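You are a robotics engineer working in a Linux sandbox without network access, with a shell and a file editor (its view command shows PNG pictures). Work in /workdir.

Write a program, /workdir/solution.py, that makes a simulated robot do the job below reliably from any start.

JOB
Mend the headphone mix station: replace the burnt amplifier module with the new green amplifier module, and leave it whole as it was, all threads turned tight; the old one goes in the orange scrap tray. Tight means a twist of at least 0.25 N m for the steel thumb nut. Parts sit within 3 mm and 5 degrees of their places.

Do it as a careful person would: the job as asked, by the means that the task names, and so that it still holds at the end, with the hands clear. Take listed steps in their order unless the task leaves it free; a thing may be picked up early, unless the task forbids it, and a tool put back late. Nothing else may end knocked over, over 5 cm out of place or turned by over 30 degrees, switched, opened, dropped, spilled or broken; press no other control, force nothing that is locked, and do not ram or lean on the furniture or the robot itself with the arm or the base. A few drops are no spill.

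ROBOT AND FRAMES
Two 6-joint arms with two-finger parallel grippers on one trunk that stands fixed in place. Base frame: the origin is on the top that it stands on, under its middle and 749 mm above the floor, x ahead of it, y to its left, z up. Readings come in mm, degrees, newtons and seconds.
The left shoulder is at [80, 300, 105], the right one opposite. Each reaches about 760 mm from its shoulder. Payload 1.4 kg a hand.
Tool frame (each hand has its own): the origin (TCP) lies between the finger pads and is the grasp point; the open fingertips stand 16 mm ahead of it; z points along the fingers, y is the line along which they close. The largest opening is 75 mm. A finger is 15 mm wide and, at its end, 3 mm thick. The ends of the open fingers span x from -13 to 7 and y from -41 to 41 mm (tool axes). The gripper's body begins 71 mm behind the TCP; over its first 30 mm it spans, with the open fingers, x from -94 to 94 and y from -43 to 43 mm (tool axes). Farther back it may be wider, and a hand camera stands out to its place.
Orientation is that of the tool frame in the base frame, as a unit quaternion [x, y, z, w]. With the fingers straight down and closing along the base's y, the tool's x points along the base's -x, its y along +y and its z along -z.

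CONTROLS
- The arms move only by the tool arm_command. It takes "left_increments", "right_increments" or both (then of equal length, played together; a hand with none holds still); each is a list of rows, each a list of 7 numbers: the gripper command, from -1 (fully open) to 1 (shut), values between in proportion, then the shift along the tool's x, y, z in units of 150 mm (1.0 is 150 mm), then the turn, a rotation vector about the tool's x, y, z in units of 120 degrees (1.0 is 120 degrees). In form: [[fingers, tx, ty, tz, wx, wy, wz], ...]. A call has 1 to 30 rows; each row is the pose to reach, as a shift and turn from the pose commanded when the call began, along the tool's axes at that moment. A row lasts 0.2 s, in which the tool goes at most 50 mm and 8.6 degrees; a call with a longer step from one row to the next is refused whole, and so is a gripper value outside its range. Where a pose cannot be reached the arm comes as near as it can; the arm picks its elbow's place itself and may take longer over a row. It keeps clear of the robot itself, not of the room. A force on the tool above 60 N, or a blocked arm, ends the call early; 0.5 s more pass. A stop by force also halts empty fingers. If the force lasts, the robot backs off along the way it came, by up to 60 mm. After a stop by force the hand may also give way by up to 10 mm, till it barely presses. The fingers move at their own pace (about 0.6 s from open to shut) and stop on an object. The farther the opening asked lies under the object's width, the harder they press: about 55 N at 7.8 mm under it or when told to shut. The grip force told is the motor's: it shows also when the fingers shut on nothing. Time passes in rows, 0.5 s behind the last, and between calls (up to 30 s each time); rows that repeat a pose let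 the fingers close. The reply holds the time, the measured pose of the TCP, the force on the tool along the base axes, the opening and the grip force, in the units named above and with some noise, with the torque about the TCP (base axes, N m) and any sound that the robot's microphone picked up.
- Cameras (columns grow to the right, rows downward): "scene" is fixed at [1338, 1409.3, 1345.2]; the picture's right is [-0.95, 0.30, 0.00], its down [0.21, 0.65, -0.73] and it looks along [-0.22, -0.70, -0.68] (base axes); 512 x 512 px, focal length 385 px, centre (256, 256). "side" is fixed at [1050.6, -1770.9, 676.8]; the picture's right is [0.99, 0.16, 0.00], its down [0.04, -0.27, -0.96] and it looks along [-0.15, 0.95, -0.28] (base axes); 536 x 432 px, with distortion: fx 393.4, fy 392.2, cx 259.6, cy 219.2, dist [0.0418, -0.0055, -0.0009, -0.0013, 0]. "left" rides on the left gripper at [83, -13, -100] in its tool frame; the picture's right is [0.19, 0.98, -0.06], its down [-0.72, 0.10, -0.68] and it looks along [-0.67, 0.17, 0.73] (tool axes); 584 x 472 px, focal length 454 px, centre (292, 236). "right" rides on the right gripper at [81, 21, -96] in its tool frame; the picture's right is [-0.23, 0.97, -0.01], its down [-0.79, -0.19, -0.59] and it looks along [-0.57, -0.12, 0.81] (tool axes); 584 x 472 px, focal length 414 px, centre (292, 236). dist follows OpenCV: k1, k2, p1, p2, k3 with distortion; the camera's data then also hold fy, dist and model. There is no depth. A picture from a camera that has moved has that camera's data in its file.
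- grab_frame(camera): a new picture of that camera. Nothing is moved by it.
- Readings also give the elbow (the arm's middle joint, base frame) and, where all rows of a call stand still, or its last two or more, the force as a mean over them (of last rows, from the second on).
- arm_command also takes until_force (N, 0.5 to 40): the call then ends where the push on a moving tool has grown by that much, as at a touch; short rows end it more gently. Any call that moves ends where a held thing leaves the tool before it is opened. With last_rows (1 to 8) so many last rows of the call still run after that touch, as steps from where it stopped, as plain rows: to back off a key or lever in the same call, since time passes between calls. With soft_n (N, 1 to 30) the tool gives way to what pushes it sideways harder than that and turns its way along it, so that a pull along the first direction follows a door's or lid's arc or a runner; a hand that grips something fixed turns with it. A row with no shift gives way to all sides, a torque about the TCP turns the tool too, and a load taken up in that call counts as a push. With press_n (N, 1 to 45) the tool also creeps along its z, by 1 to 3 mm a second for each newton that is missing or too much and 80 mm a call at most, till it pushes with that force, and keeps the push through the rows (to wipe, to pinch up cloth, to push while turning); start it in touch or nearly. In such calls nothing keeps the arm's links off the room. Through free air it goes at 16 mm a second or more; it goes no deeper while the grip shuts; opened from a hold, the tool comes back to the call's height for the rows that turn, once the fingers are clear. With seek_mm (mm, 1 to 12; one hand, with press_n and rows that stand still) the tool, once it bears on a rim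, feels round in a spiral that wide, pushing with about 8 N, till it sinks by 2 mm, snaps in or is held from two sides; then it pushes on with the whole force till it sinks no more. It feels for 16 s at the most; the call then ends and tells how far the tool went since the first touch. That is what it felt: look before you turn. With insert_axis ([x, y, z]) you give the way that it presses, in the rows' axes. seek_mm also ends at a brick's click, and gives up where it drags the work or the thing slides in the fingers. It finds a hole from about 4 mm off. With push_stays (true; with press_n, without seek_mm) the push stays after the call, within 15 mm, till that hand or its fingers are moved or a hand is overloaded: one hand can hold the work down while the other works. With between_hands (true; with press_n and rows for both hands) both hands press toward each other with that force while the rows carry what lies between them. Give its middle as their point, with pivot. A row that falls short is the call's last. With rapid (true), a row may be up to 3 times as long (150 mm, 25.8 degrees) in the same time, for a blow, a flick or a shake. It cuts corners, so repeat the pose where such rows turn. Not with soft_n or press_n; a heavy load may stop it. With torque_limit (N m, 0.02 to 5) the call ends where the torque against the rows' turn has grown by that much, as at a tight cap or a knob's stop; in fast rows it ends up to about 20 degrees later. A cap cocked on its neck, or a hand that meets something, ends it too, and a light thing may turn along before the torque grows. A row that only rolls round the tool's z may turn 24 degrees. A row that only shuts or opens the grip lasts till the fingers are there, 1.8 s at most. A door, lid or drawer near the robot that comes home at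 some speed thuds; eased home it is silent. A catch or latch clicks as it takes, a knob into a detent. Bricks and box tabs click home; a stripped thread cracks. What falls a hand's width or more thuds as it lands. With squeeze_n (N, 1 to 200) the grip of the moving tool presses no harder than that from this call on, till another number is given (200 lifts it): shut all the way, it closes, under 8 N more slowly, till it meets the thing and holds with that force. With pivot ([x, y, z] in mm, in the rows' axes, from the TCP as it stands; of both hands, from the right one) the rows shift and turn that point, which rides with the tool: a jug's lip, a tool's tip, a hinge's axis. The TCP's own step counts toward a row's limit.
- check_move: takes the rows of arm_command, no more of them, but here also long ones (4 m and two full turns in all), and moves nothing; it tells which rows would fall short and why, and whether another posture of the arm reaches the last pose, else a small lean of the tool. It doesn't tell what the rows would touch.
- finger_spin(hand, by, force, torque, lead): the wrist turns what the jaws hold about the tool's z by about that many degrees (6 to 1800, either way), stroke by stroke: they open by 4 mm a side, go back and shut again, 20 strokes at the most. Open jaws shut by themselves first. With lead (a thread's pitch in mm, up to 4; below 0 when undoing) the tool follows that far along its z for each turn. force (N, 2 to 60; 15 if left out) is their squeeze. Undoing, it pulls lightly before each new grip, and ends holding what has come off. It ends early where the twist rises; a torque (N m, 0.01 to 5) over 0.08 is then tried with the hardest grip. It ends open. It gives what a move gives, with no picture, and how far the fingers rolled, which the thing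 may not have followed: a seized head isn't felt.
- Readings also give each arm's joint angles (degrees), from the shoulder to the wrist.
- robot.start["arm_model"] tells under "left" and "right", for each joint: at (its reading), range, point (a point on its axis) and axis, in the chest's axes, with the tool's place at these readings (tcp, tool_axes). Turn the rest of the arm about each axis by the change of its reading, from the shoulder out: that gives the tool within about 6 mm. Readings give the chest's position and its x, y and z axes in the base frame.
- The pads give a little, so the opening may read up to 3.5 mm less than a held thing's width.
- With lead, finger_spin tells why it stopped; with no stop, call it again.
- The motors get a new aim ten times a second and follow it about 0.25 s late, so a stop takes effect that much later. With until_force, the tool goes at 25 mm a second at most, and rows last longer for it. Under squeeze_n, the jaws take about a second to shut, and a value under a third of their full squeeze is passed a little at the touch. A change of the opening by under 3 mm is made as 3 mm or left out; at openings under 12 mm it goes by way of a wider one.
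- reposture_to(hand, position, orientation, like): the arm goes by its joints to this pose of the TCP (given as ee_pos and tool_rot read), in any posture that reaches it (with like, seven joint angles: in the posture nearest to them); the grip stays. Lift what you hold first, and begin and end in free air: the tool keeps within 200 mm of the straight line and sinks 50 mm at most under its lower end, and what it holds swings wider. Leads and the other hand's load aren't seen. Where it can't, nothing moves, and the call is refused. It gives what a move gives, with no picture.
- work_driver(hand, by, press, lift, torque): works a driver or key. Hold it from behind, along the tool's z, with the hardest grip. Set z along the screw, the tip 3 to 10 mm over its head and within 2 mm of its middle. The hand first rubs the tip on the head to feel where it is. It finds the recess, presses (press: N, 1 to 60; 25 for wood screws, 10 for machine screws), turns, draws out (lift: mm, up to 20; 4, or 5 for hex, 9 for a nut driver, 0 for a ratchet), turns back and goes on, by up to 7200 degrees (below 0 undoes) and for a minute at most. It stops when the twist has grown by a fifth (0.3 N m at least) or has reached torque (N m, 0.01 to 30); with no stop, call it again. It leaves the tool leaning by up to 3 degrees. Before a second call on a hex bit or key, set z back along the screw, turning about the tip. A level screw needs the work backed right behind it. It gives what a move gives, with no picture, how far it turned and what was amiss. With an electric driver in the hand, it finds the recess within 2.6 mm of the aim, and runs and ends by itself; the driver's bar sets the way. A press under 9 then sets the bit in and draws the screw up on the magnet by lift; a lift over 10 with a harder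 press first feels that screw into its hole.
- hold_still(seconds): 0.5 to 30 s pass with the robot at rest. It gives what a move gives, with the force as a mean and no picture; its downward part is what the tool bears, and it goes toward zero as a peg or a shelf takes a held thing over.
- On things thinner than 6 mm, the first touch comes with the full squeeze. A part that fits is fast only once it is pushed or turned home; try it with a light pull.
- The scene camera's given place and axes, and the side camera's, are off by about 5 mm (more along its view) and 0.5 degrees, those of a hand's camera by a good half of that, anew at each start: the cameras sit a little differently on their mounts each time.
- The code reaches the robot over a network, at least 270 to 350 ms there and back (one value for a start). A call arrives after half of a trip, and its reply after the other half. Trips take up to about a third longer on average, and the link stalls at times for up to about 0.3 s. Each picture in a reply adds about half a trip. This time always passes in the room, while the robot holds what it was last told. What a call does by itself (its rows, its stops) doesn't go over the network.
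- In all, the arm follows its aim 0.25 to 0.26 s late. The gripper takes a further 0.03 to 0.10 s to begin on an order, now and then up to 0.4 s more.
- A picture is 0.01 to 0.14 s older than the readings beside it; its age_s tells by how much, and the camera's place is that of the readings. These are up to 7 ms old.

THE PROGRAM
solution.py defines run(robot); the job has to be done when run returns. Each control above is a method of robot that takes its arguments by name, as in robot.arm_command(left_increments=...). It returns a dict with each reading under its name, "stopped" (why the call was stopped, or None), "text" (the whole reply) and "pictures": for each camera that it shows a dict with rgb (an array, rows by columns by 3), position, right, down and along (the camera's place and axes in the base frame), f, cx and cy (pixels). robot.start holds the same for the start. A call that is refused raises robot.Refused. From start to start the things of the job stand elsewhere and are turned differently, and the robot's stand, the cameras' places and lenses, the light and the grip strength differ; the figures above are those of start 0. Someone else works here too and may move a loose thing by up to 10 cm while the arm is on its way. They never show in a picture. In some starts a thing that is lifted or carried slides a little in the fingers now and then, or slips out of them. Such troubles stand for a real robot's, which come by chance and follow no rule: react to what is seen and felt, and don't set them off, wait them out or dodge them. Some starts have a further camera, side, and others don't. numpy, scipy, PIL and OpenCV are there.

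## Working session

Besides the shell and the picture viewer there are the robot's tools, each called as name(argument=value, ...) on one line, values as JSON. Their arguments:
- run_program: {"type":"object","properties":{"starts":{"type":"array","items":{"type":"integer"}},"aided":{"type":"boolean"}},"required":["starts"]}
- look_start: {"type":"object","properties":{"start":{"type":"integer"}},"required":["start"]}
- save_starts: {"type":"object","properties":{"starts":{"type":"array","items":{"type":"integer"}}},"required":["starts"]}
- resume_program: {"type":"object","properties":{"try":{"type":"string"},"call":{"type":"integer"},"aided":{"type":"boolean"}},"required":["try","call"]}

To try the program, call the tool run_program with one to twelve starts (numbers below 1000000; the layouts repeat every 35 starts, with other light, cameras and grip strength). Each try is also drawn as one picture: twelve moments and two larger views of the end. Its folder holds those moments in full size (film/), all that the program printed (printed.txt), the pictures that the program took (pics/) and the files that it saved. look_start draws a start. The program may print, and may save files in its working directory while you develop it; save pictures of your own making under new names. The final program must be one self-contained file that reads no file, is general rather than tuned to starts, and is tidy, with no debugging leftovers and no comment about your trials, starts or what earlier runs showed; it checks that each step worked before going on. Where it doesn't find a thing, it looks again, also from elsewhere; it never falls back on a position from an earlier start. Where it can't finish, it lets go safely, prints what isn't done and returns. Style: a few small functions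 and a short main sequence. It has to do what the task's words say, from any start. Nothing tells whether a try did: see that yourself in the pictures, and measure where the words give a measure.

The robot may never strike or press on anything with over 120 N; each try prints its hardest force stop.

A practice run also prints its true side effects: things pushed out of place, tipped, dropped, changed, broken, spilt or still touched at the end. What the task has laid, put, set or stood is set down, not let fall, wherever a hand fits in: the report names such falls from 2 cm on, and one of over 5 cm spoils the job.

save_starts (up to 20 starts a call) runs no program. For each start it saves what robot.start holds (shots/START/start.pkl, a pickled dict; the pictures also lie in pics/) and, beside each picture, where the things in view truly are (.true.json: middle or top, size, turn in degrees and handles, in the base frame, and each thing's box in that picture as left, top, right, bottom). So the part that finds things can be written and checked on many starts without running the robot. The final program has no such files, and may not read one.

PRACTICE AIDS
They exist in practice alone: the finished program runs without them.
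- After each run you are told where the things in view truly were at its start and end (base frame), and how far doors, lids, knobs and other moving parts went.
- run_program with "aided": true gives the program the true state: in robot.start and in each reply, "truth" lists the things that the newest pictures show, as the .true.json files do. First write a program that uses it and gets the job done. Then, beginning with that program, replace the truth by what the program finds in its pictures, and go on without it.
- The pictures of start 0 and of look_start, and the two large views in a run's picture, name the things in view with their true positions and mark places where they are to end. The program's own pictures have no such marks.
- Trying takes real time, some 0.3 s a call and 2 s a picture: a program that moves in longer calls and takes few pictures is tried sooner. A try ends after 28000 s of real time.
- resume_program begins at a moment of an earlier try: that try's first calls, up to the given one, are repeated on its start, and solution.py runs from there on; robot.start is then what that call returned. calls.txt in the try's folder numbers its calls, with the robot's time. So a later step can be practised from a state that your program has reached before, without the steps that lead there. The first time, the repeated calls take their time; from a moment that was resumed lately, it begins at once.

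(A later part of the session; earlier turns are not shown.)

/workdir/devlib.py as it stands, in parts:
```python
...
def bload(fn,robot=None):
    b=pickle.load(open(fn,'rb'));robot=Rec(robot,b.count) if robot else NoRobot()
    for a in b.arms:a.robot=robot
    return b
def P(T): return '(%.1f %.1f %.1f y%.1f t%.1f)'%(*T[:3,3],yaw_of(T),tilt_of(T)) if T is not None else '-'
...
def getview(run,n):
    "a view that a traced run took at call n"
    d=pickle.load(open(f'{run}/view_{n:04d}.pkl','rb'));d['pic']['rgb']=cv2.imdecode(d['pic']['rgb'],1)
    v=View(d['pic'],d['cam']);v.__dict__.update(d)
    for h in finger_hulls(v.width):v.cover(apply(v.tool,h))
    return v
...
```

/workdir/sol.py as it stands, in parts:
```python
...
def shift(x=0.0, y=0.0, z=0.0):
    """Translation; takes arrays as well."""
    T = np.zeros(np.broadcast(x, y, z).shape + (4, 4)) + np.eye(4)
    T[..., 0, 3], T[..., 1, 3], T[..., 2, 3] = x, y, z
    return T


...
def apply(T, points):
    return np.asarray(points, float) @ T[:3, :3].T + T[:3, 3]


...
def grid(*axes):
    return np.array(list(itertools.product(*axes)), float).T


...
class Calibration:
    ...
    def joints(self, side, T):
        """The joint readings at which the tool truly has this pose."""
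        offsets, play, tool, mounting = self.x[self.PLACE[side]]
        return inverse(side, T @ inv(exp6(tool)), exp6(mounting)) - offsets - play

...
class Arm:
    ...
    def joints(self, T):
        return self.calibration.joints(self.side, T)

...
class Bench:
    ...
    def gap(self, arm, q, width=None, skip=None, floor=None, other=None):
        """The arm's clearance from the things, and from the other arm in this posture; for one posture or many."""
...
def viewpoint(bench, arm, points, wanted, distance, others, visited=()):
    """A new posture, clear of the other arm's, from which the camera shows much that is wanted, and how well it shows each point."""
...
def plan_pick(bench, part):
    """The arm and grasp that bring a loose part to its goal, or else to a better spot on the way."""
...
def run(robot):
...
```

View /workdir/v/m1.png

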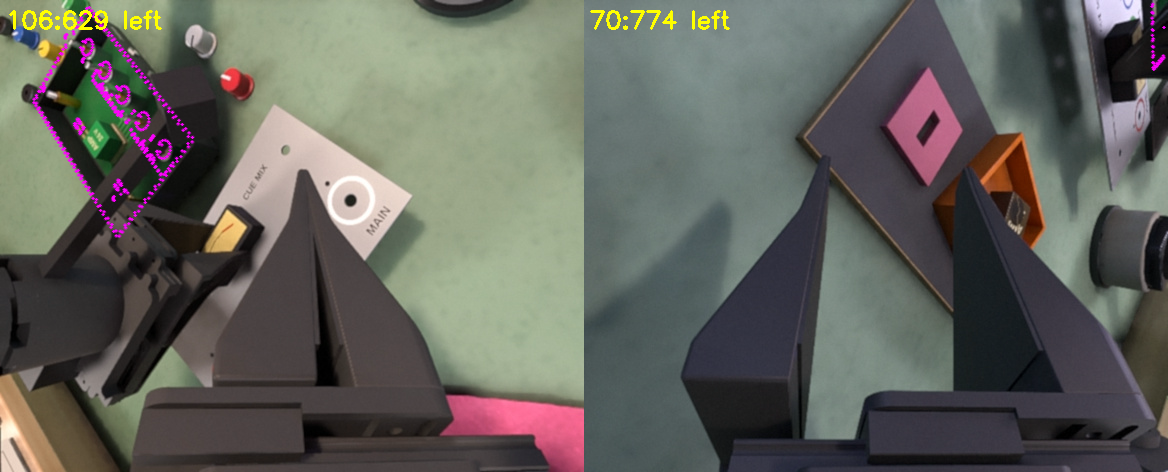

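```bash
cd /workdir && cat src/d_calibration.py src/f_bench.py src/h_planning.py
```

```text
# ------------------------------------------------------------------ calibration


class Calibration:
    """Kalman filter over each arm's joint offsets, play, tool error and mounting error, and the station's pose."""

    ARM_SIGMA = np.array([[1.5, 1.2, 1.5, 2.5, 2, 2.5], [.13, .08, .08, .16, .16, .08],
                          [.8, .6, .8, .25, .25, .6], [3, 3, 3, .5, .7, .01]])
    PLACE = dict(zip(SHOULDER, np.arange(48).reshape(2, 4, 6)))

    def __init__(self):
        self.x = np.zeros(52)
        self.P = np.diag(np.append([self.ARM_SIGMA] * 2, [30.] * 4) ** 2)

    def offsets(self, side):
        return self.x[self.PLACE[side][0]]

    def mounting(self, side):
        return exp6(self.x[self.PLACE[side][3]])

    def tool(self, side, q, x=None):
        """The tool's true pose at these joint readings."""
        offsets, play, tool, mounting = (self.x if x is None else x)[self.PLACE[side]]
        return forward(side, q + offsets + play, exp6(mounting)) @ exp6(tool)

    def joints(self, side, T):
        """The joint readings at which the tool truly has this pose."""
        offsets, play, tool, mounting = self.x[self.PLACE[side]]
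        return inverse(side, T @ inv(exp6(tool)), exp6(mounting)) - offsets - play

    @property
    def station(self):
        return level(*self.x[-4:])

    def restart_station(self, T):
        """Forgets where the station was; it stands near T."""
        self.x[-4:] = *T[:3, 3], yaw_of(T)
        self.P[-4:, -4:] += np.eye(4) * 30 ** 2

    def moved(self, side, travel):
        """Joints that turn lose what was known of their play, and the offsets drift with the posture."""
        offsets, play = self.PLACE[side][:2]
        keep = np.ones_like(self.x)
        keep[play] = .5 * np.exp(-np.abs(travel) / 20) + .5 * np.exp(-np.abs(travel) / 1)
        self.x, self.P = self.x * keep, self.P * np.outer(keep, keep)
        self.P[play, play] += (1 - keep[play] ** 2) * self.ARM_SIGMA[1] ** 2
        self.P[offsets, offsets] += 5e-5 * np.abs(travel)

    def update(self, side, q, match):
        """Takes in a sighting of the station."""
        in_tool = inv(self.tool(side, q)) @ match.T
        self.moved(side, np.full(6, .3))

        def miss(x):
            return log6(inv(self.tool(side, q, x) @ in_tool) @ level(*x[-4:]))
        noise = match.covariance + np.diag(np.square([.1, .1, .15, .08, .08, .06]))
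        self.P[-4:, -4:] += np.diag(np.square([.15, .15, 0, .04]))
        x, H = self.x, np.zeros((6, len(self.x)))
        for first in (True, False):
            error = miss(x)
            for k in np.append(self.PLACE[side], range(-4, 0)):
                H[:, k] = (miss(x + .01 * np.eye(len(x))[k]) - error) / .01
            if first and error @ np.linalg.solve(H @ self.P @ H.T + noise, error) > 25:
                self.P[-4:, -4:] += np.diag(np.square([norm(error[:2]), norm(error[:2]), 0, error[5]]))
            gain = self.P @ H.T @ np.linalg.inv(H @ self.P @ H.T + noise)
            x = self.x - gain @ (error + H @ (self.x - x))
        self.x, self.P = x, self.P - gain @ H @ self.P
        self.P = (self.P + self.P.T) / 2


# ------------------------------------------------------------------ the bench

REST = {"left": np.array([15, -30, 110, 70, 0, 0.]), "right": np.array([-15, -30, 110, 70, 0, 0.])}
TRUNK = [((-50, -50, -30), (50, 50, 110)), ((-72, -16, 0), (12, 16, 800))]
CLUTTER = 75  # how high things may stand wherever the table is not known to be clear


def boxes_at(T, solids):
    return [(T @ shift(*np.add(low, high) / 2), np.subtract(high, low) / 2) for low, high in solids]


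class Bench:
    """What is known of the table and the things on it, and the arms' ways among them."""

    def __init__(self, robot):
        self.calibration = Calibration()
        self.arms = left, right = [Arm(robot, side, self.calibration) for side in SHOULDER]
        left.other, right.other = right, left
        self.knobs = [Knob(name + " knob", colour, shift(x, y, 1)) for (name, colour), (x, y, _) in zip(KNOB_COLOURS.items(), SHAFTS)]
        self.nuts = [Nut(name + " thumb nut", (45, 45, 50), shift(*at)) for name, at in zip(("left", "right"), STUDS)]
        self.old, self.new = Module("burnt module", (50, 35, 18), True), Module("new module", (30, 130, 55), False)
        self.case, self.plate, self.tray = Case(), Plate(), Tray("scrap tray", (205, 105, 40), seated=False)
        self.plate.fittings = self.knobs + self.nuts
        self.small = [self.old, self.new, *self.plate.fittings]
        self.parts = [self.case, self.plate, self.tray, *self.small]
        self.explored = False
        self.top, self.bare = np.zeros((2, *CHART.shape[:2]), bool)  # where the table is, and where it is bare
        self.reserved = np.zeros_like(self.bare)  # kept free for the faceplate
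        self.admitted, self.leeway = np.zeros_like(self.bare), np.zeros(self.bare.shape)  # see admit
        self.rear, self.front = -15, 470  # beyond these lines there may be boards that lean outward
        self.caution = 0  # grows with each failure of a step, and so widens margins and varies choices
        self.random = np.random.default_rng(0)

    @property
    def station(self):
        return self.calibration.station

    @property
    def table(self):
        return self.station[2, 3] - PLATE_TOP if self.explored else -5

    def hand_with(self, part):
        return next((arm for arm in self.arms if arm.part is part), None)

    def where(self, part):
        if part.seated:
            return self.station @ part.home @ shift(z=part.rise)
        arm = self.hand_with(part)
        return arm.tool @ inv(arm.grasp) if arm else part.T

    def lose(self, part):
        """Notes that a part has come loose somewhere below where it was."""
        part.T, part.seated, part.astray = self.where(part), False, True
        part.T[2, 3] = self.table
        if arm := self.hand_with(part):
            arm.part = None

    def footprint(self, part, T=None):
        cells = (apply(self.where(part) if T is None else T, part.corners) - CHART[0, 0])[:, :2] / CELL
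        return cv2.fillConvexPoly(np.zeros(self.bare.shape, np.uint8), cv2.convexHull(np.int32(cells.round())), 1) > 0

    def admit(self, part, radius):
        """Lets the hands come down around a part that has been found; leeway is the distance from where they may not."""
        corners = apply(self.where(part), part.corners)
        self.rear, self.front = min(self.rear, corners[:, 0].min() - 100), max(self.front, corners[:, 0].max() + 40)
        self.admitted |= norm((CHART - corners.mean(0))[..., :2]) < radius
        self.leeway = room_in(cv2.morphologyEx(np.uint8(self.admitted | self.bare), cv2.MORPH_CLOSE, np.ones((15, 15))))

    def standing(self):
        """The parts that lie or sit at a known place, in the open."""
        inside = [self.case, self.old, self.new] * self.plate.seated
        return [part for part in self.parts * self.explored
                if not self.hand_with(part) and (part not in inside if part.seated else part.T is not None)]

    def boxes(self, skip=None):
        boxes = boxes_at(SAME, TRUNK)
        for foot in level([self.rear, self.front], 0, CLUTTER, [180, 0]):
            boxes += boxes_at(foot @ turn(1, 35), [((0, -900, 0), (200, 900, 370))])
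        boxes += boxes_at(self.station, [((-110, -65, -43), (110, 65, -3))] + Case.PINS) * (self.explored and self.plate.seated)
        return boxes + [box for part in self.standing() if part is not skip for box in boxes_at(self.where(part), part.solids)]

    def gap(self, arm, q, width=None, skip=None, floor=None, other=None):
        """The arm's clearance from the things, and from the other arm in this posture; for one posture or many."""
        centres, radii = spheres(arm, q, width)
        gaps = [gap_to_itself(centres, radii)]
        centres, radii = centres[..., :-3, :], radii[:-3]
        below = np.minimum(np.hypot(on_chart(self.leeway, centres), np.maximum(centres[..., 2] - CLUTTER, 0)),
                           centres[..., 2] - (self.table if floor is None else floor))
        gaps += [gap_to_boxes(centres, radii, self.boxes(skip)), (below - radii).min(-1)]
        if other is not None:
            gaps += [gap_to_spheres(centres, radii, *spheres(arm.other, other)) - 4, self.guard(arm, q, width, other)]
        return np.nan_to_num(np.min(gaps, 0), nan=-99)

    def guard(self, arm, q, width, other):
        """The arm's clearance from the rest of the robot, as the robot's own guard sees it."""
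        (centres, radii), others = (sparse(*spheres(*args, true=False)) for args in ((arm, q, width), (arm.other, other)))
        trunk = gap_to_boxes(centres, radii, boxes_at(SAME, TRUNK))
        return np.min([gap_to_itself(centres, radii) + 6, trunk, gap_to_spheres(centres, radii, *others)], 0) - self.caution

    def route(self, arm, goal, margin):
        """Waypoints of a clear way to a posture, from two random trees that grow together; or None."""
        ends, gap = np.array([arm.q, goal]), functools.partial(self.gap, arm, other=arm.other.q)
        end_gaps, least_slack = gap(ends), min(arm.slack(ends).min() - .1, 1)

        def advance(a, b):
            q = np.linspace(a, b, int(np.abs(b - a).max() / 1.5) + 2)
            wanted = np.minimum((end_gaps - 1.5 + .35 * np.abs(q[:, None] - ends).max(-1)).min(-1), margin)
            for k in range(0, len(q), 16):
                bad = (gap(q[k:k + 16]) < wanted[k:k + 16]) | (arm.slack(q[k:k + 16]) < least_slack)
                if bad.any():
                    return q[max(k + bad.argmax() - 3, 0)]
            return b

        def grow(tree, aim):
            branch = tree[norm((np.array([path[-1] for path in tree]) - aim) * (1, 1, 1, .6, .5, .3)).argmin()]
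            tree.append(branch + [advance(branch[-1], aim)])
            return tree[-1]

        trees = [[[end]] for end in ends]
        for k in range(200):
            aim = trees[k % 2][-1 if k % 3 else self.random.integers(len(trees[k % 2]))][-1]
            if k:
                aims = aim + self.random.normal((0, -2, 0, 0, 0, 0), 4 + k % 5 * min(k, 4), (24, 6))
                aim = aims[np.argmax(np.minimum(gap(aims), 90) - 99 * (arm.slack(aims) < 2))]
            first = grow(trees[k % 2], aim)
            second = grow(trees[1 - k % 2], first[-1])
            if np.array_equal(first[-1], second[-1]):
                path = (first + second[-2::-1])[::1 - k % 2 * 2]
                for _ in range(30 * (k > 0)):
                    i, pull = self.random.integers(1, len(path) - 1), self.random.choice([.3, .6, 1])
                    q = path[i] + pull * ((path[i - 1] + path[i + 1]) / 2 - path[i])
                    if all(np.array_equal(advance(path[j], q), q) for j in (i - 1, i + 1)):
                        path[i:i + 1] = [] if pull == 1 and len(path) > 3 else [q]
                return path[1:]

    def travel(self, arm, goal):
        for margin in (25, 35, 25, 14) * int(self.gap(arm, goal, other=arm.other.q) > -1):
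            if arm.adrift:
                arm.anchor()
            with contextlib.suppress(OutOfReach):
                if waypoints := self.route(arm, goal, margin):
                    return arm.follow(waypoints)
            if self.guard(arm, arm.q, None, arm.other.q) < 20 or arm.slack(arm.command) < 0:
                self.back_away(arm)
        raise OutOfReach(f"the {arm.side} arm finds no clear way")

    def back_away(self, arm):
        """Takes a short step that widens the arm's clearance."""
        steps = self.random.normal(0, 1.5, (200, 6))
        merit = sum(self.gap(arm, arm.q + share * steps, other=arm.other.q) for share in (.3, .6, 1))
        with contextlib.suppress(OutOfReach):
            arm.send([arm.q + arm.sag(arm.q) + steps[np.argmax(merit + 20 * np.minimum(arm.slack(arm.q + steps), 1))]])

    def rest(self, arm):
        if np.abs(arm.q - REST[arm.side]).max() > 5:
            self.travel(arm, REST[arm.side])

    def go(self, arm, T):
        """Brings the tool to a pose, with the other arm out of the way."""
        self.rest(arm.other)
        self.travel(arm, arm.joints(T))

    def ease(self, arm, part, T, grasp, lenience=0, rise=None):
        """How comfortably the arm grasps the part at T and rises from there, for many poses or grasps; -99 if not at all."""
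        low, high = (arm.joints(shift(z=z) @ T @ grasp).reshape(-1, 6) for z in (0, rise or part.hover))
        room = np.minimum(arm.slack(low), arm.slack(high)) - 3 + lenience
        ok = np.flatnonzero(room > 0)
        floor = apply(T.reshape(-1, 4, 4)[0], part.corners)[:, 2].min()
        gap, guard = np.full((2, len(low)), -99.)
        gap[ok] = np.minimum(*(self.gap(arm, q[ok], part.opening, part, floor) for q in (low, high))) + lenience
        guard[ok] = np.minimum(*(self.guard(arm, q[ok], part.opening, REST[arm.other.side]) for q in (low, high))) + lenience - 6
        return np.where((gap > 0) & (guard > 8), np.minimum(room, 12) + np.minimum(gap, 4) + np.minimum(guard, 30) / 3, -99)


# ------------------------------------------------------------------ planning

WEIGHT, HOLD, PULL = 13, 26, 28  # of the station, the push that holds it down, and the hardest pull
TIGHT = .5  # N m, with a margin for the wrist's friction
FINGERTIPS = (0, 0, TIP)
DIRECT = 200  # the merit of a grasp that need not be changed on the way
PLACES = np.random.default_rng(0).uniform((0, -660, 0), (520, 660, 360), (9000, 3)).T


def goals(bench, part):
    """The poses in which a loose part may end."""
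    if part is bench.old:
        return bench.tray.T @ level(0, 0, Tray.floor, range(0, 360, 30))
    return bench.station @ part.home @ turn(2, range(0, 360, 30) if part in bench.nuts else [0])


def fitness(bench, arm, part, grasps, lenience=0):
    """How well the arm brings the part to its goal with each of these grasps; 0 if not at all."""
    ease = np.mean([bench.ease(arm, part, T, grasps, lenience).clip(0) for T in goals(bench, part)], 0)
    return ease * np.clip(1 - tilt_of(grasps @ DOWN) / (part.lean + 2 * lenience), 0, 1)


def pick_merits(bench, arm, part, T, fit):
    """Merits of the grasps on a part at T: over DIRECT for those that serve at its goal, 0 for those out of reach."""
    grasps = part.grasps()
    ease = bench.ease(arm, part, T, grasps).clip(0) * np.clip(1 - ((T @ grasps)[:, 2, 1] / .45) ** 2, 0, 1)
    return (ease > 0) * (ease + np.where(fit > 0, DIRECT + 4 * np.minimum(ease, fit), 150 - tilt_of(grasps @ DOWN)))


def spots(bench, arm, part, grasp, lie):
    """Poses on the bare table in which the arm can set the part down, the best first."""
    taken = np.any([bench.footprint(other) for other in bench.standing() + [bench.case] if other is not part], 0)
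    room = room_in(bench.bare & ~taken & ~(bench.reserved & (part is not bench.plate)))
    poses = level(*PLACES[:2], bench.table - apply(lie, part.corners)[:, 2].min(), PLACES[2]) @ lie
    points = grid(*[np.linspace(low, high, int((high - low) / 25) + 2) for low, high in zip(*part.solids[0])][:2], [0], [1])
    clear = on_chart(room, np.swapaxes(poses @ points, 1, 2)[..., :3]).min(1)
    inland = on_chart(room_in(bench.top | (CHART[..., 0] < 150)), poses[:, :3, 3])
    way = np.abs(arm.joints(poses @ grasp) - arm.joints(bench.where(part) @ grasp)) @ (.08, .05, .05, .05, .05, .03)
    merit = np.minimum(clear, 40) / 4 + np.minimum(inland, 160) / 12 - np.nan_to_num(way, nan=99)
    ease = np.zeros(len(poses))
    if (clear > 22).any():
        ease[clear > 22] = bench.ease(arm, part, poses[clear > 22], grasp, 2 * (arm.part is part))
    return poses[ease > 0][np.argsort(-(merit + ease)[ease > 0])]


def plan_spot(bench, arm, part, grasp):
    """Where to set a part down, upright or else on its side, so that it is best taken up again; and the merit of that."""
    fits, best = {hand: fitness(bench, hand, part, part.grasps()) for hand in bench.arms}, (None, 0)
    for tilt in (0, 90, -90)[:len(part.lies)]:
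        poses = spots(bench, arm, part, grasp, exp6(np.r_[ANY, tilt * grasp[:3, 1]]))
        for T in (poses[k * k] for k in range(30) if k * k < len(poses)):
            merit = max(pick_merits(bench, hand, part, T, fits[hand]).max() for hand in bench.arms)
            if merit > DIRECT + 3.5 * max(fit.max() for fit in fits.values()):
                return T, merit
            best = max(best, (T, merit), key=lambda option: option[1])
    return best


def plan_pick(bench, part):
    """The arm and grasp that bring a loose part to its goal, or else to a better spot on the way."""
    grasps = part.grasps()
    options = [(merit + bench.random.normal(0, 2 * bench.caution), merit, arm, grasp) for arm in bench.arms for merit, grasp
               in zip(pick_merits(bench, arm, part, part.T, fitness(bench, arm, part, grasps)), grasps) if merit]
    for _, merit, arm, grasp in sorted(options, key=lambda option: -option[0])[:12]:
        if merit > DIRECT or plan_spot(bench, arm, part, grasp)[1] > merit:
            return arm, grasp
    part.astray = True
    raise Trouble(f"no hand can take the {part.name}")


def plan_lift(bench):
    """The arm and grasp that lift the faceplate, and where they lay it down."""
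    plate, grasps = bench.plate, bench.plate.grasps()
    options = [(fit, arm, grasp) for arm in bench.arms for fit, grasp in zip(fitness(bench, arm, plate, grasps), grasps) if fit]
    for _, arm, grasp in sorted(options, key=lambda option: -option[0]):
        T, merit = plan_spot(bench, arm, plate, grasp)
        if merit > DIRECT:
            return arm, grasp, T
    raise Trouble("there is no room for the faceplate")


def plan_turning(bench, nut, arms, pitches):
    """The arm and pitch that turn a nut farthest in one stroke, the ends of that stroke, and the yaws at which it can come down."""
    options, yaws = [], np.arange(0, 720, 5)
    for arm, pitch, lenience in itertools.product(arms, pitches, (0, 2)):
        turning, rising = (bench.ease(arm, nut, bench.station @ nut.home, nut.grasp(yaws, pitch), lenience, rise)
                           for rise in (14, nut.hover))
        for k in range(72):
            span = np.arange(k, k + np.argmin(np.r_[turning[k:k + 43] > 0, 0]))
            if len(span) > 6 and rising[span].max() > 0:
                merit = len(span) * (1 - abs(pitch) / 40) / (1 + lenience / 2) + turning[span].min() / 10 + bench.random.normal(0, bench.caution)
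                entries = yaws[span[rising[span] > 0]]
                options.append((merit, arm, pitch, *yaws[span[[0, -1]]], bench.random.permutation(entries) if bench.caution else entries))
    if not options:
        raise Trouble(f"no hand can turn the {nut.name}")
    return max(options, key=lambda option: option[0])[1:]


def rate_holds(bench, arm, part, plans):
    """Merits, grasps and holding poses for plans: the grasp's stroke, yaw and pitch, then place and angles of the other hand.

    Each want is a measure, the least of it that will do, and how much of it is ample.
    """
    (span, yaw, pitch, x, y, swing, lean, roll), holder = plans.T, arm.other
    if part in bench.nuts:
        pitch, pull, spins = pitch / 2, 0, np.linspace(0, span, 3)
        wants = [(np.hypot(x - part.home[0, 3], y - part.home[1, 3]), 20, 130), (-np.abs(span - 65), -42, -3), (-np.abs(pitch), -24, 0)]
    else:
        bearable = [(WEIGHT * edge + HOLD * (edge - s * at)) / (edge - s * part.home[k, 3])
                    for k, (edge, at) in enumerate(((105, x), (60, y))) for s in (-1, 1)]
        pull, spins, wants = PULL, [0], [(np.min(bearable, 0), 12, 24), (-np.abs(pitch), -110, 0)]
    grasps = part.grasp(yaw - wrap(yaw, part.yaws[1]), pitch)
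    holds = level(x, y, TIP + BOARD * (not bench.plate.seated), swing) @ shift(z=-TIP) @ turn(1, -lean) @ level(0, 0, TIP, roll) @ DOWN
    holds[:, 2, 3] += 6.5 * np.abs(holds[:, 2, 0])
    working = [arm.joints(bench.where(part) @ level(0, 0, rise, spin) @ grasps) for spin in spins for rise in (0, part.hover)]
    holding = [holder.joints(shift(z=rise) @ bench.station @ holds) for rise in (6, 32)]
    bend = holder.bend(HOLD, holding[0], FINGERTIPS)
    working, holding = np.array(working + [working[0] + arm.bend(-pull, working[0], ANY, True)]), np.array(holding + [holding[0] + bend])
    real, commanded = ([sparse(*spheres(arm, working, part.width, true)), sparse(*spheres(holder, holding, 0, true))]
                       for true in (True, False))
    apart = [gap_to_spheres(a[i], a_radii, b[j], b_radii) - guard for ((a, a_radii), (b, b_radii)), guard, j in (
        (real, 0, 0), (real, 0, 1), (commanded, 2 + bench.caution, 0), (commanded, 6 + bench.caution, 2)) for i in range(len(a) - (j < 2))]
    apart += [gap_to_itself(*balls).min(0) + 2 - bench.caution for balls in commanded]
    clear = np.min([bench.gap(holder, holding[0], 0), 100 - np.abs(x), 55 - np.abs(y)], 0)
    wants += [(np.min(apart, 0), 10, 32), (clear, 0, 5), (-np.abs(bend).max(1), -36, -15),
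              (np.minimum(arm.slack(working).min(0), holder.slack(holding).min(0)), 1, 8),
              (bench.gap(arm, working[:-1:2], part.opening, part).min(0), -1, 3)]
    merit = 1 - sum(np.clip((ample - value) / (ample - least), 0, None) ** 2 for value, least, ample in wants)
    return np.nan_to_num(merit, nan=-1e9), grasps, holds


def plan_hold(bench, part):
    """The arm and grasp that pull or twist a part, where the other hand holds the station down, and the twist's stroke."""
    options, spread = [], np.array([70, 180, 30, 100, 55, 180, 45, 180])
    for arm in sorted(bench.arms, key=lambda arm: norm(SHOULDER[arm.side] - bench.where(part)[:3, 3])):
        plans = bench.random.uniform(-spread, spread, (1500, 8))
        for step in np.geomspace(.3, .02, 14):
            best = plans[np.argsort(-rate_holds(bench, arm, part, plans)[0])[:40]]
            plans = np.vstack([best, bench.random.normal(np.tile(best, (9, 1)), step * spread)])
        options.append([arm] + [value[0] for value in rate_holds(bench, arm, part, plans[:1])] + [plans[0, 0]])
        if options[-1][1] > .96:
            break
    arm, merit, *plan = max(options, key=lambda option: option[1])
    if merit < -.5:
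        raise Trouble(f"there is no room for both hands at the {part.name}")
    return arm, *plan
```

```bash
cd /workdir && cat src/e_arm.py | sed -n 1,150p
```

```text
# ------------------------------------------------------------------ the arms


class Trouble(Exception):
    """A step did not work."""


class OutOfReach(Trouble):
    """The robot would not take a pose."""


def above(T, height):
    """A pose of the tool, moved upward within the plane of the fingers."""
    up = (0, 0, 1) - T[:3, 1] * T[2, 1]
    return shift(*height * up / norm(up)) @ T


class Arm:
    """One arm, driven by its joints so that their friction and softness can be allowed for."""

    def __init__(self, robot, side, calibration):
        self.robot, self.side, self.calibration = robot, side, calibration
        self.other = self.q = self.table_hue = None
        self.part = self.grasp = None  # what it holds, and the tool's pose in that part's frame
        self.note(robot.start)
        self.command, self.opening, self.stuck = self.q, 75.0, False
        self.adrift = False  # whether the robot's own command is known only roughly, as after a stop
        self.given_mount = inv(forward(side, self.q)) @ camera_pose(robot.start["pictures"][side])
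        self.mount = self.given_mount
        # Each joint trails its command by an offset plus a friction band in the direction of travel.
        self.lag = np.c_[np.zeros(6), [.2, .65, .45, .55, .45, .3]]
        self.lag_spread = np.tile(np.diag([.5, .2]) ** 2, (6, 1, 1))

    def note(self, reply):
        """Takes in the readings; the tool's position refines the rounded joint angles."""
        self.angles, mirror = list(reply[self.side + "_joint angles"]), -np.sign(SHOULDER[self.side][1])
        q = (np.delete(self.angles, 2) - (0, 0, 0, 0, 90, 0)) * (mirror, 1, 1, 1, mirror, mirror)
        off = reply[self.side + "_ee_pos"] - forward(self.side, q)[:3, 3]
        self.note_posture(q + np.degrees(off @ np.linalg.pinv(1000 * jacobian(self.side, q))))
        self.width, self.force = reply[self.side + "_width"], np.array(reply[self.side + "_contact_force"])

    def note_posture(self, q):
        if self.q is not None and np.abs(q - self.q).max() > .1:
            self.calibration.moved(self.side, q - self.q)
        self.q = q

    @property
    def tool(self):
        return self.calibration.tool(self.side, self.q)

    @property
    def holds(self):
        return self.part is not None and self.width > max(self.part.width - 7, self.opening + 2)

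    def joints(self, T):
        return self.calibration.joints(self.side, T)

    def slack(self, q, elbow=28):
        """Degrees left to a nearly stretched elbow or to a joint's limit, which binds both its read and its true angle."""
        error = 1.4 * self.calibration.offsets(self.side)
        room = np.minimum(q + error.clip(max=0) - LOWER, UPPER - q - error.clip(min=0)) - (0, 0, elbow, 0, 0, 0)
        return np.nan_to_num(room.min(-1), nan=-99)

    def call(self, rows, command, opening, checked=False, **options):
        """Sends rows that end at this posture and opening; checked ones only if the robot would reach them all."""
        rows = {self.side + "_increments": rows}
        try:
            if checked and "fall short" in self.robot.check_move(**rows)["text"]:
                raise OutOfReach(f"the {self.side} arm would not reach")
            reply = self.robot.arm_command(**rows, **options)
        except self.robot.Refused as refusal:
            raise Trouble(f"a move of the {self.side} arm was refused: {refusal}") from refusal
        self.command, self.opening, short, before = command, opening, "out of reach" in reply["text"], self.other.q
        self.note(reply)
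        self.other.note(reply)
        if reply["stopped"] or short:  # the robot has set the command to the reading of that moment
            self.command, self.adrift = self.q, True
        if reply["stopped"]:
            self.other.command, self.other.adrift = before, True
        elif short:
            raise OutOfReach(f"the {self.side} arm cannot reach")
        return reply

    def anchor(self):
        """Tells the robot to stay where it is, by an absolute pose, so that its command is known again."""
        command = np.clip(self.q + self.sag(self.q), LOWER, UPPER)
        T = forward(self.side, command)
        with contextlib.suppress(self.robot.Refused):
            reply = self.robot.reposture_to(hand=self.side, position=T[:3, 3].tolist(), like=self.angles,
                                            orientation=Rotation.from_matrix(T[:3, :3]).as_quat().tolist())
            self.note(reply)
            self.command, self.adrift = command, bool(reply["stopped"])

    def send(self, postures, openings=None, **options):
        """Commands these postures in turn, with more rows wherever a step is too long for one."""
        path, widths = [self.command], [self.opening]
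        longest = np.array([45, 8.2]) * (3 if "rapid" in options else 1)
        for q, opening in zip(postures, itertools.repeat(self.opening) if openings is None else openings):
            step = log6(inv(forward(self.side, path[-1])) @ forward(self.side, q))
            rows = int((norm(step.reshape(2, 3)) / longest).max()) + 1
            path += list(np.linspace(path[-1], q, rows + 1)[1:])
            widths += [opening] * rows
        poses, reply = forward(self.side, np.array(path)), None
        for part in np.array_split(np.arange(1, len(path)), (len(path) + 28) // 30):
            steps = np.array([log6(inv(poses[part[0] - 1]) @ poses[k]) for k in part])
            for before, step in itertools.pairwise(steps):
                if norm(step[3:] - before[3:]) > 180:
                    step[3:] *= 1 - 360 / norm(step[3:])
            rows = np.c_[1 - np.array(widths)[part] / 37.5, steps[:, :3] / 150, steps[:, 3:] / 120].tolist()
            if (reply := self.call(rows, path[part[-1]], widths[part[-1]], **options))["stopped"]:
                break
        return reply

    def bend(self, newtons, q, point=None, recoil_upright=False):
        """How far the joints give while a point of the tool, or the held part, pushes down (or pulls up).

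        With recoil_upright the force leans a little, so that a sudden release sends the tool straight up.
        """
        J = jacobian(self.side, q, inv(self.grasp)[:3, 3] if point is None else point)
        force = (np.linalg.inv(np.swapaxes(J, -1, -2) / STIFFNESS @ J) if recoil_upright else np.eye(3))[..., 2:]
        return np.degrees(-newtons * (J @ force)[..., 0] / force[..., 2, :] / STIFFNESS)

    def sag(self, q):
        """How far the command has to lie off a posture in which the arm rests with what it holds."""
        return self.lag[:, 0] + (self.bend(-self.part.weight, q) if self.part else 0)

    def aims(self, path, lead=0):
        """The commands under which the joints follow a path, from its second posture on."""
        way = np.sign(np.diff(path, axis=0)) * (np.ptp(path, axis=0) > .04)
        return path[1:] + self.sag(path[1:]) + np.maximum(.9 * self.lag[:, 1], lead * way) * way

    def follow(self, waypoints, pace=35, free=True, lead=0):
        """Moves through joint waypoints at about pace mm a row, slowing at sharp corners and at the end."""
        points = np.array([self.q, *waypoints])
        steps = np.array([log6(inv(a) @ b) * (1, 1, 1, 5, 5, 5) for a, b in itertools.pairwise(forward(self.side, points))])
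        distance = np.cumsum(np.r_[0, np.maximum(norm(steps.reshape(-1, 2, 3)).max(1), 1e-6)])
        legs = np.diff(points, axis=0) / (norm(np.diff(points, axis=0))[:, None] + 1e-9)
        stops = np.r_[0, distance[1:-1][(legs[1:] * legs[:-1]).sum(1) < .85], distance[-1]]
        marks = [0]
        for a, b in itertools.pairwise(stops):
            t = np.linspace(0, 1, int(1.3 * (b - a) / pace) + 3)[1:]
            marks += list(a + (t + t * t * (3 - 2 * t)) / 2 * (b - a))
        path = np.array([np.interp(marks, distance, c) for c in points.T]).T
        reply = self.send(self.aims(path, lead), checked=distance[-1] > 20)
        if reply["stopped"]:
            raise Trouble(f"the {self.side} arm was stopped: {reply['stopped']}")
        self.stuck = np.abs(self.q - points[0]) < .13
        if free and not self.adrift:
            self.learn_lag(np.diff(points, axis=0), self.q - points[0])
```

```bash
cd /workdir && cat > x.py <<'E'
from devlib import *
import glob
def fix(b):
    c=b.calibration
    if len(c.x)!=52:
        x=np.zeros(52);x[:18]=c.x[:18];x[24:42]=c.x[18:36];x[-4:]=c.x[-4:];c.x=x
    return b
for f in sorted(glob.glob('runs/04[7-9]_*/ck11.pkl')+glob.glob('runs/05*/ck11.pkl')):
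    b=fix(bload(f));run=f[:-9]
    v={}
    for g in sorted(glob.glob(run+'/view_*'))[:3]:
        w=getview(run,int(g[-8:-4]));v[w.side]=w.picture
    for a in b.arms:a.robot.start=dict(pictures=b.pics)
    arm,grasp=plan_pick(b,b.plate)
    arm.q=arm.joints(shift(z=44)@b.plate.T@grasp);arm.part,arm.grasp=b.plate,grasp
    watcher, points = arm.other, apply(b.station, grid(range(-110, 111, 55), (-65, 0, 65), (0, 25)).T)
    over=arm.joints(b.station @ shift(z=30) @ arm.grasp)
    s=1 if arm.side=='left' else -1
    out=[]
    for q in [arm.q,over]+[arm.joints(b.station @ shift(z=z) @ arm.grasp)+(s*30,0,0,0,0,0) for z in (44,70)]:
        out.append('%.1f/%.0f'%(viewpoint(b, watcher, points, np.ones(len(points)), 260, np.linspace(q,over,4))[0],b.gap(arm,q)))
    print(run[5:],arm.side,P(b.station),P(b.plate.T),*out)
E
OMP_NUM_THREADS=1 python x.py
```

```text
Traceback (most recent call last):
  File "/workdir/x.py", line 14, in <module>
    arm,grasp=plan_pick(b,b.plate)
              ~~~~~~~~~^^^^^^^^^^^
  File "/workdir/sol.py", line 1487, in plan_pick
    in zip(pick_merits(bench, arm, part, part.T, fitness(bench, arm, part, grasps)), grasps) if merit]
                                                 ~~~~~~~^^^^^^^^^^^^^^^^^^^^^^^^^^
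  File "/workdir/sol.py", line 1443, in fitness
    ease = np.mean([bench.ease(arm, part, T, grasps, lenience).clip(0) for T in goals(bench, part)], 0)
                    ~~~~~~~~~~^^^^^^^^^^^^^^^^^^^^^^^^^^^^^^^^
  File "/workdir/sol.py", line 1153, in ease
    gap[ok] = np.minimum(*(self.gap(arm, q[ok], part.opening, part, floor) for q in (low, high))) + lenience
              ~~~~~~~~~~^^^^^^^^^^^^^^^^^^^^^^^^^^^^^^^^^^^^^^^^^^^^^^^^^^^^^^^^^^^^^^^^^^^^^^^^^
  File "/workdir/sol.py", line 1153, in <genexpr>
    gap[ok] = np.minimum(*(self.gap(arm, q[ok], part.opening, part, floor) for q in (low, high))) + lenience
                           ~~~~~~~~^^^^^^^^^^^^^^^^^^^^^^^^^^^^^^^^^^^^^^^
  File "/workdir/sol.py", line 1070, in gap
    below = np.minimum(np.hypot(on_chart(self.leeway, centres), np.maximum(centres[..., 2] - CLUTTER, 0)),
                                         ^^^^^^^^^^^
AttributeError: 'Bench' object has no attribute 'leeway'
```

```bash
cd /workdir && sed -i 's/    v={}/    if not hasattr(b,"leeway"):continue\n    v={}/' x.py && OMP_NUM_THREADS=1 python x.py
```

```text
050_start131 right (335.4 -38.4 44.6 y24.3 t0.0) (215.2 82.4 6.7 y27.3 t0.5) 5.4/26 6.0/10 6.1/-28 5.9/-13
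050_start154 right (410.6 -27.0 35.2 y53.0 t0.0) (395.5 -295.2 -6.7 y18.3 t0.3) 12.0/40 7.5/10 9.5/-38 11.2/-34
050_start43 right (289.3 -10.3 40.7 y111.1 t0.0) (316.5 -280.7 -0.8 y4.0 t0.3) 8.7/39 6.5/10 7.8/4 8.5/22
050_start79 right (283.3 -217.9 37.8 y-75.1 t0.0) (278.2 29.8 2.2 y-22.7 t0.5) 1.1/34 8.6/10 6.1/24 6.5/50
051_start106 right (301.0 -200.3 35.1 y-96.1 t0.0) (278.8 38.2 -3.3 y-175.5 t0.5) 0.7/43 7.8/11 6.3/27 10.4/44
051_start57 right (337.9 -165.1 36.5 y48.1 t0.0) (184.1 -5.0 -3.1 y66.1 t0.3) 0.7/41 7.1/11 6.5/3 6.3/29
051_start64 right (217.8 -86.6 42.0 y-177.3 t0.0) (306.0 -308.1 6.8 y174.0 t0.2) 6.1/43 6.9/10 7.4/35 8.1/49
051_start68 right (206.1 -29.4 44.2 y-145.6 t0.0) (286.4 -213.3 4.6 y-144.6 t0.2) 8.8/42 10.6/10 10.2/35 10.2/49
051_start70 right (234.5 -217.7 36.8 y85.0 t0.0) (247.3 14.0 -1.5 y3.0 t0.5) 0.0/40 7.4/9 5.1/23 4.3/27
```

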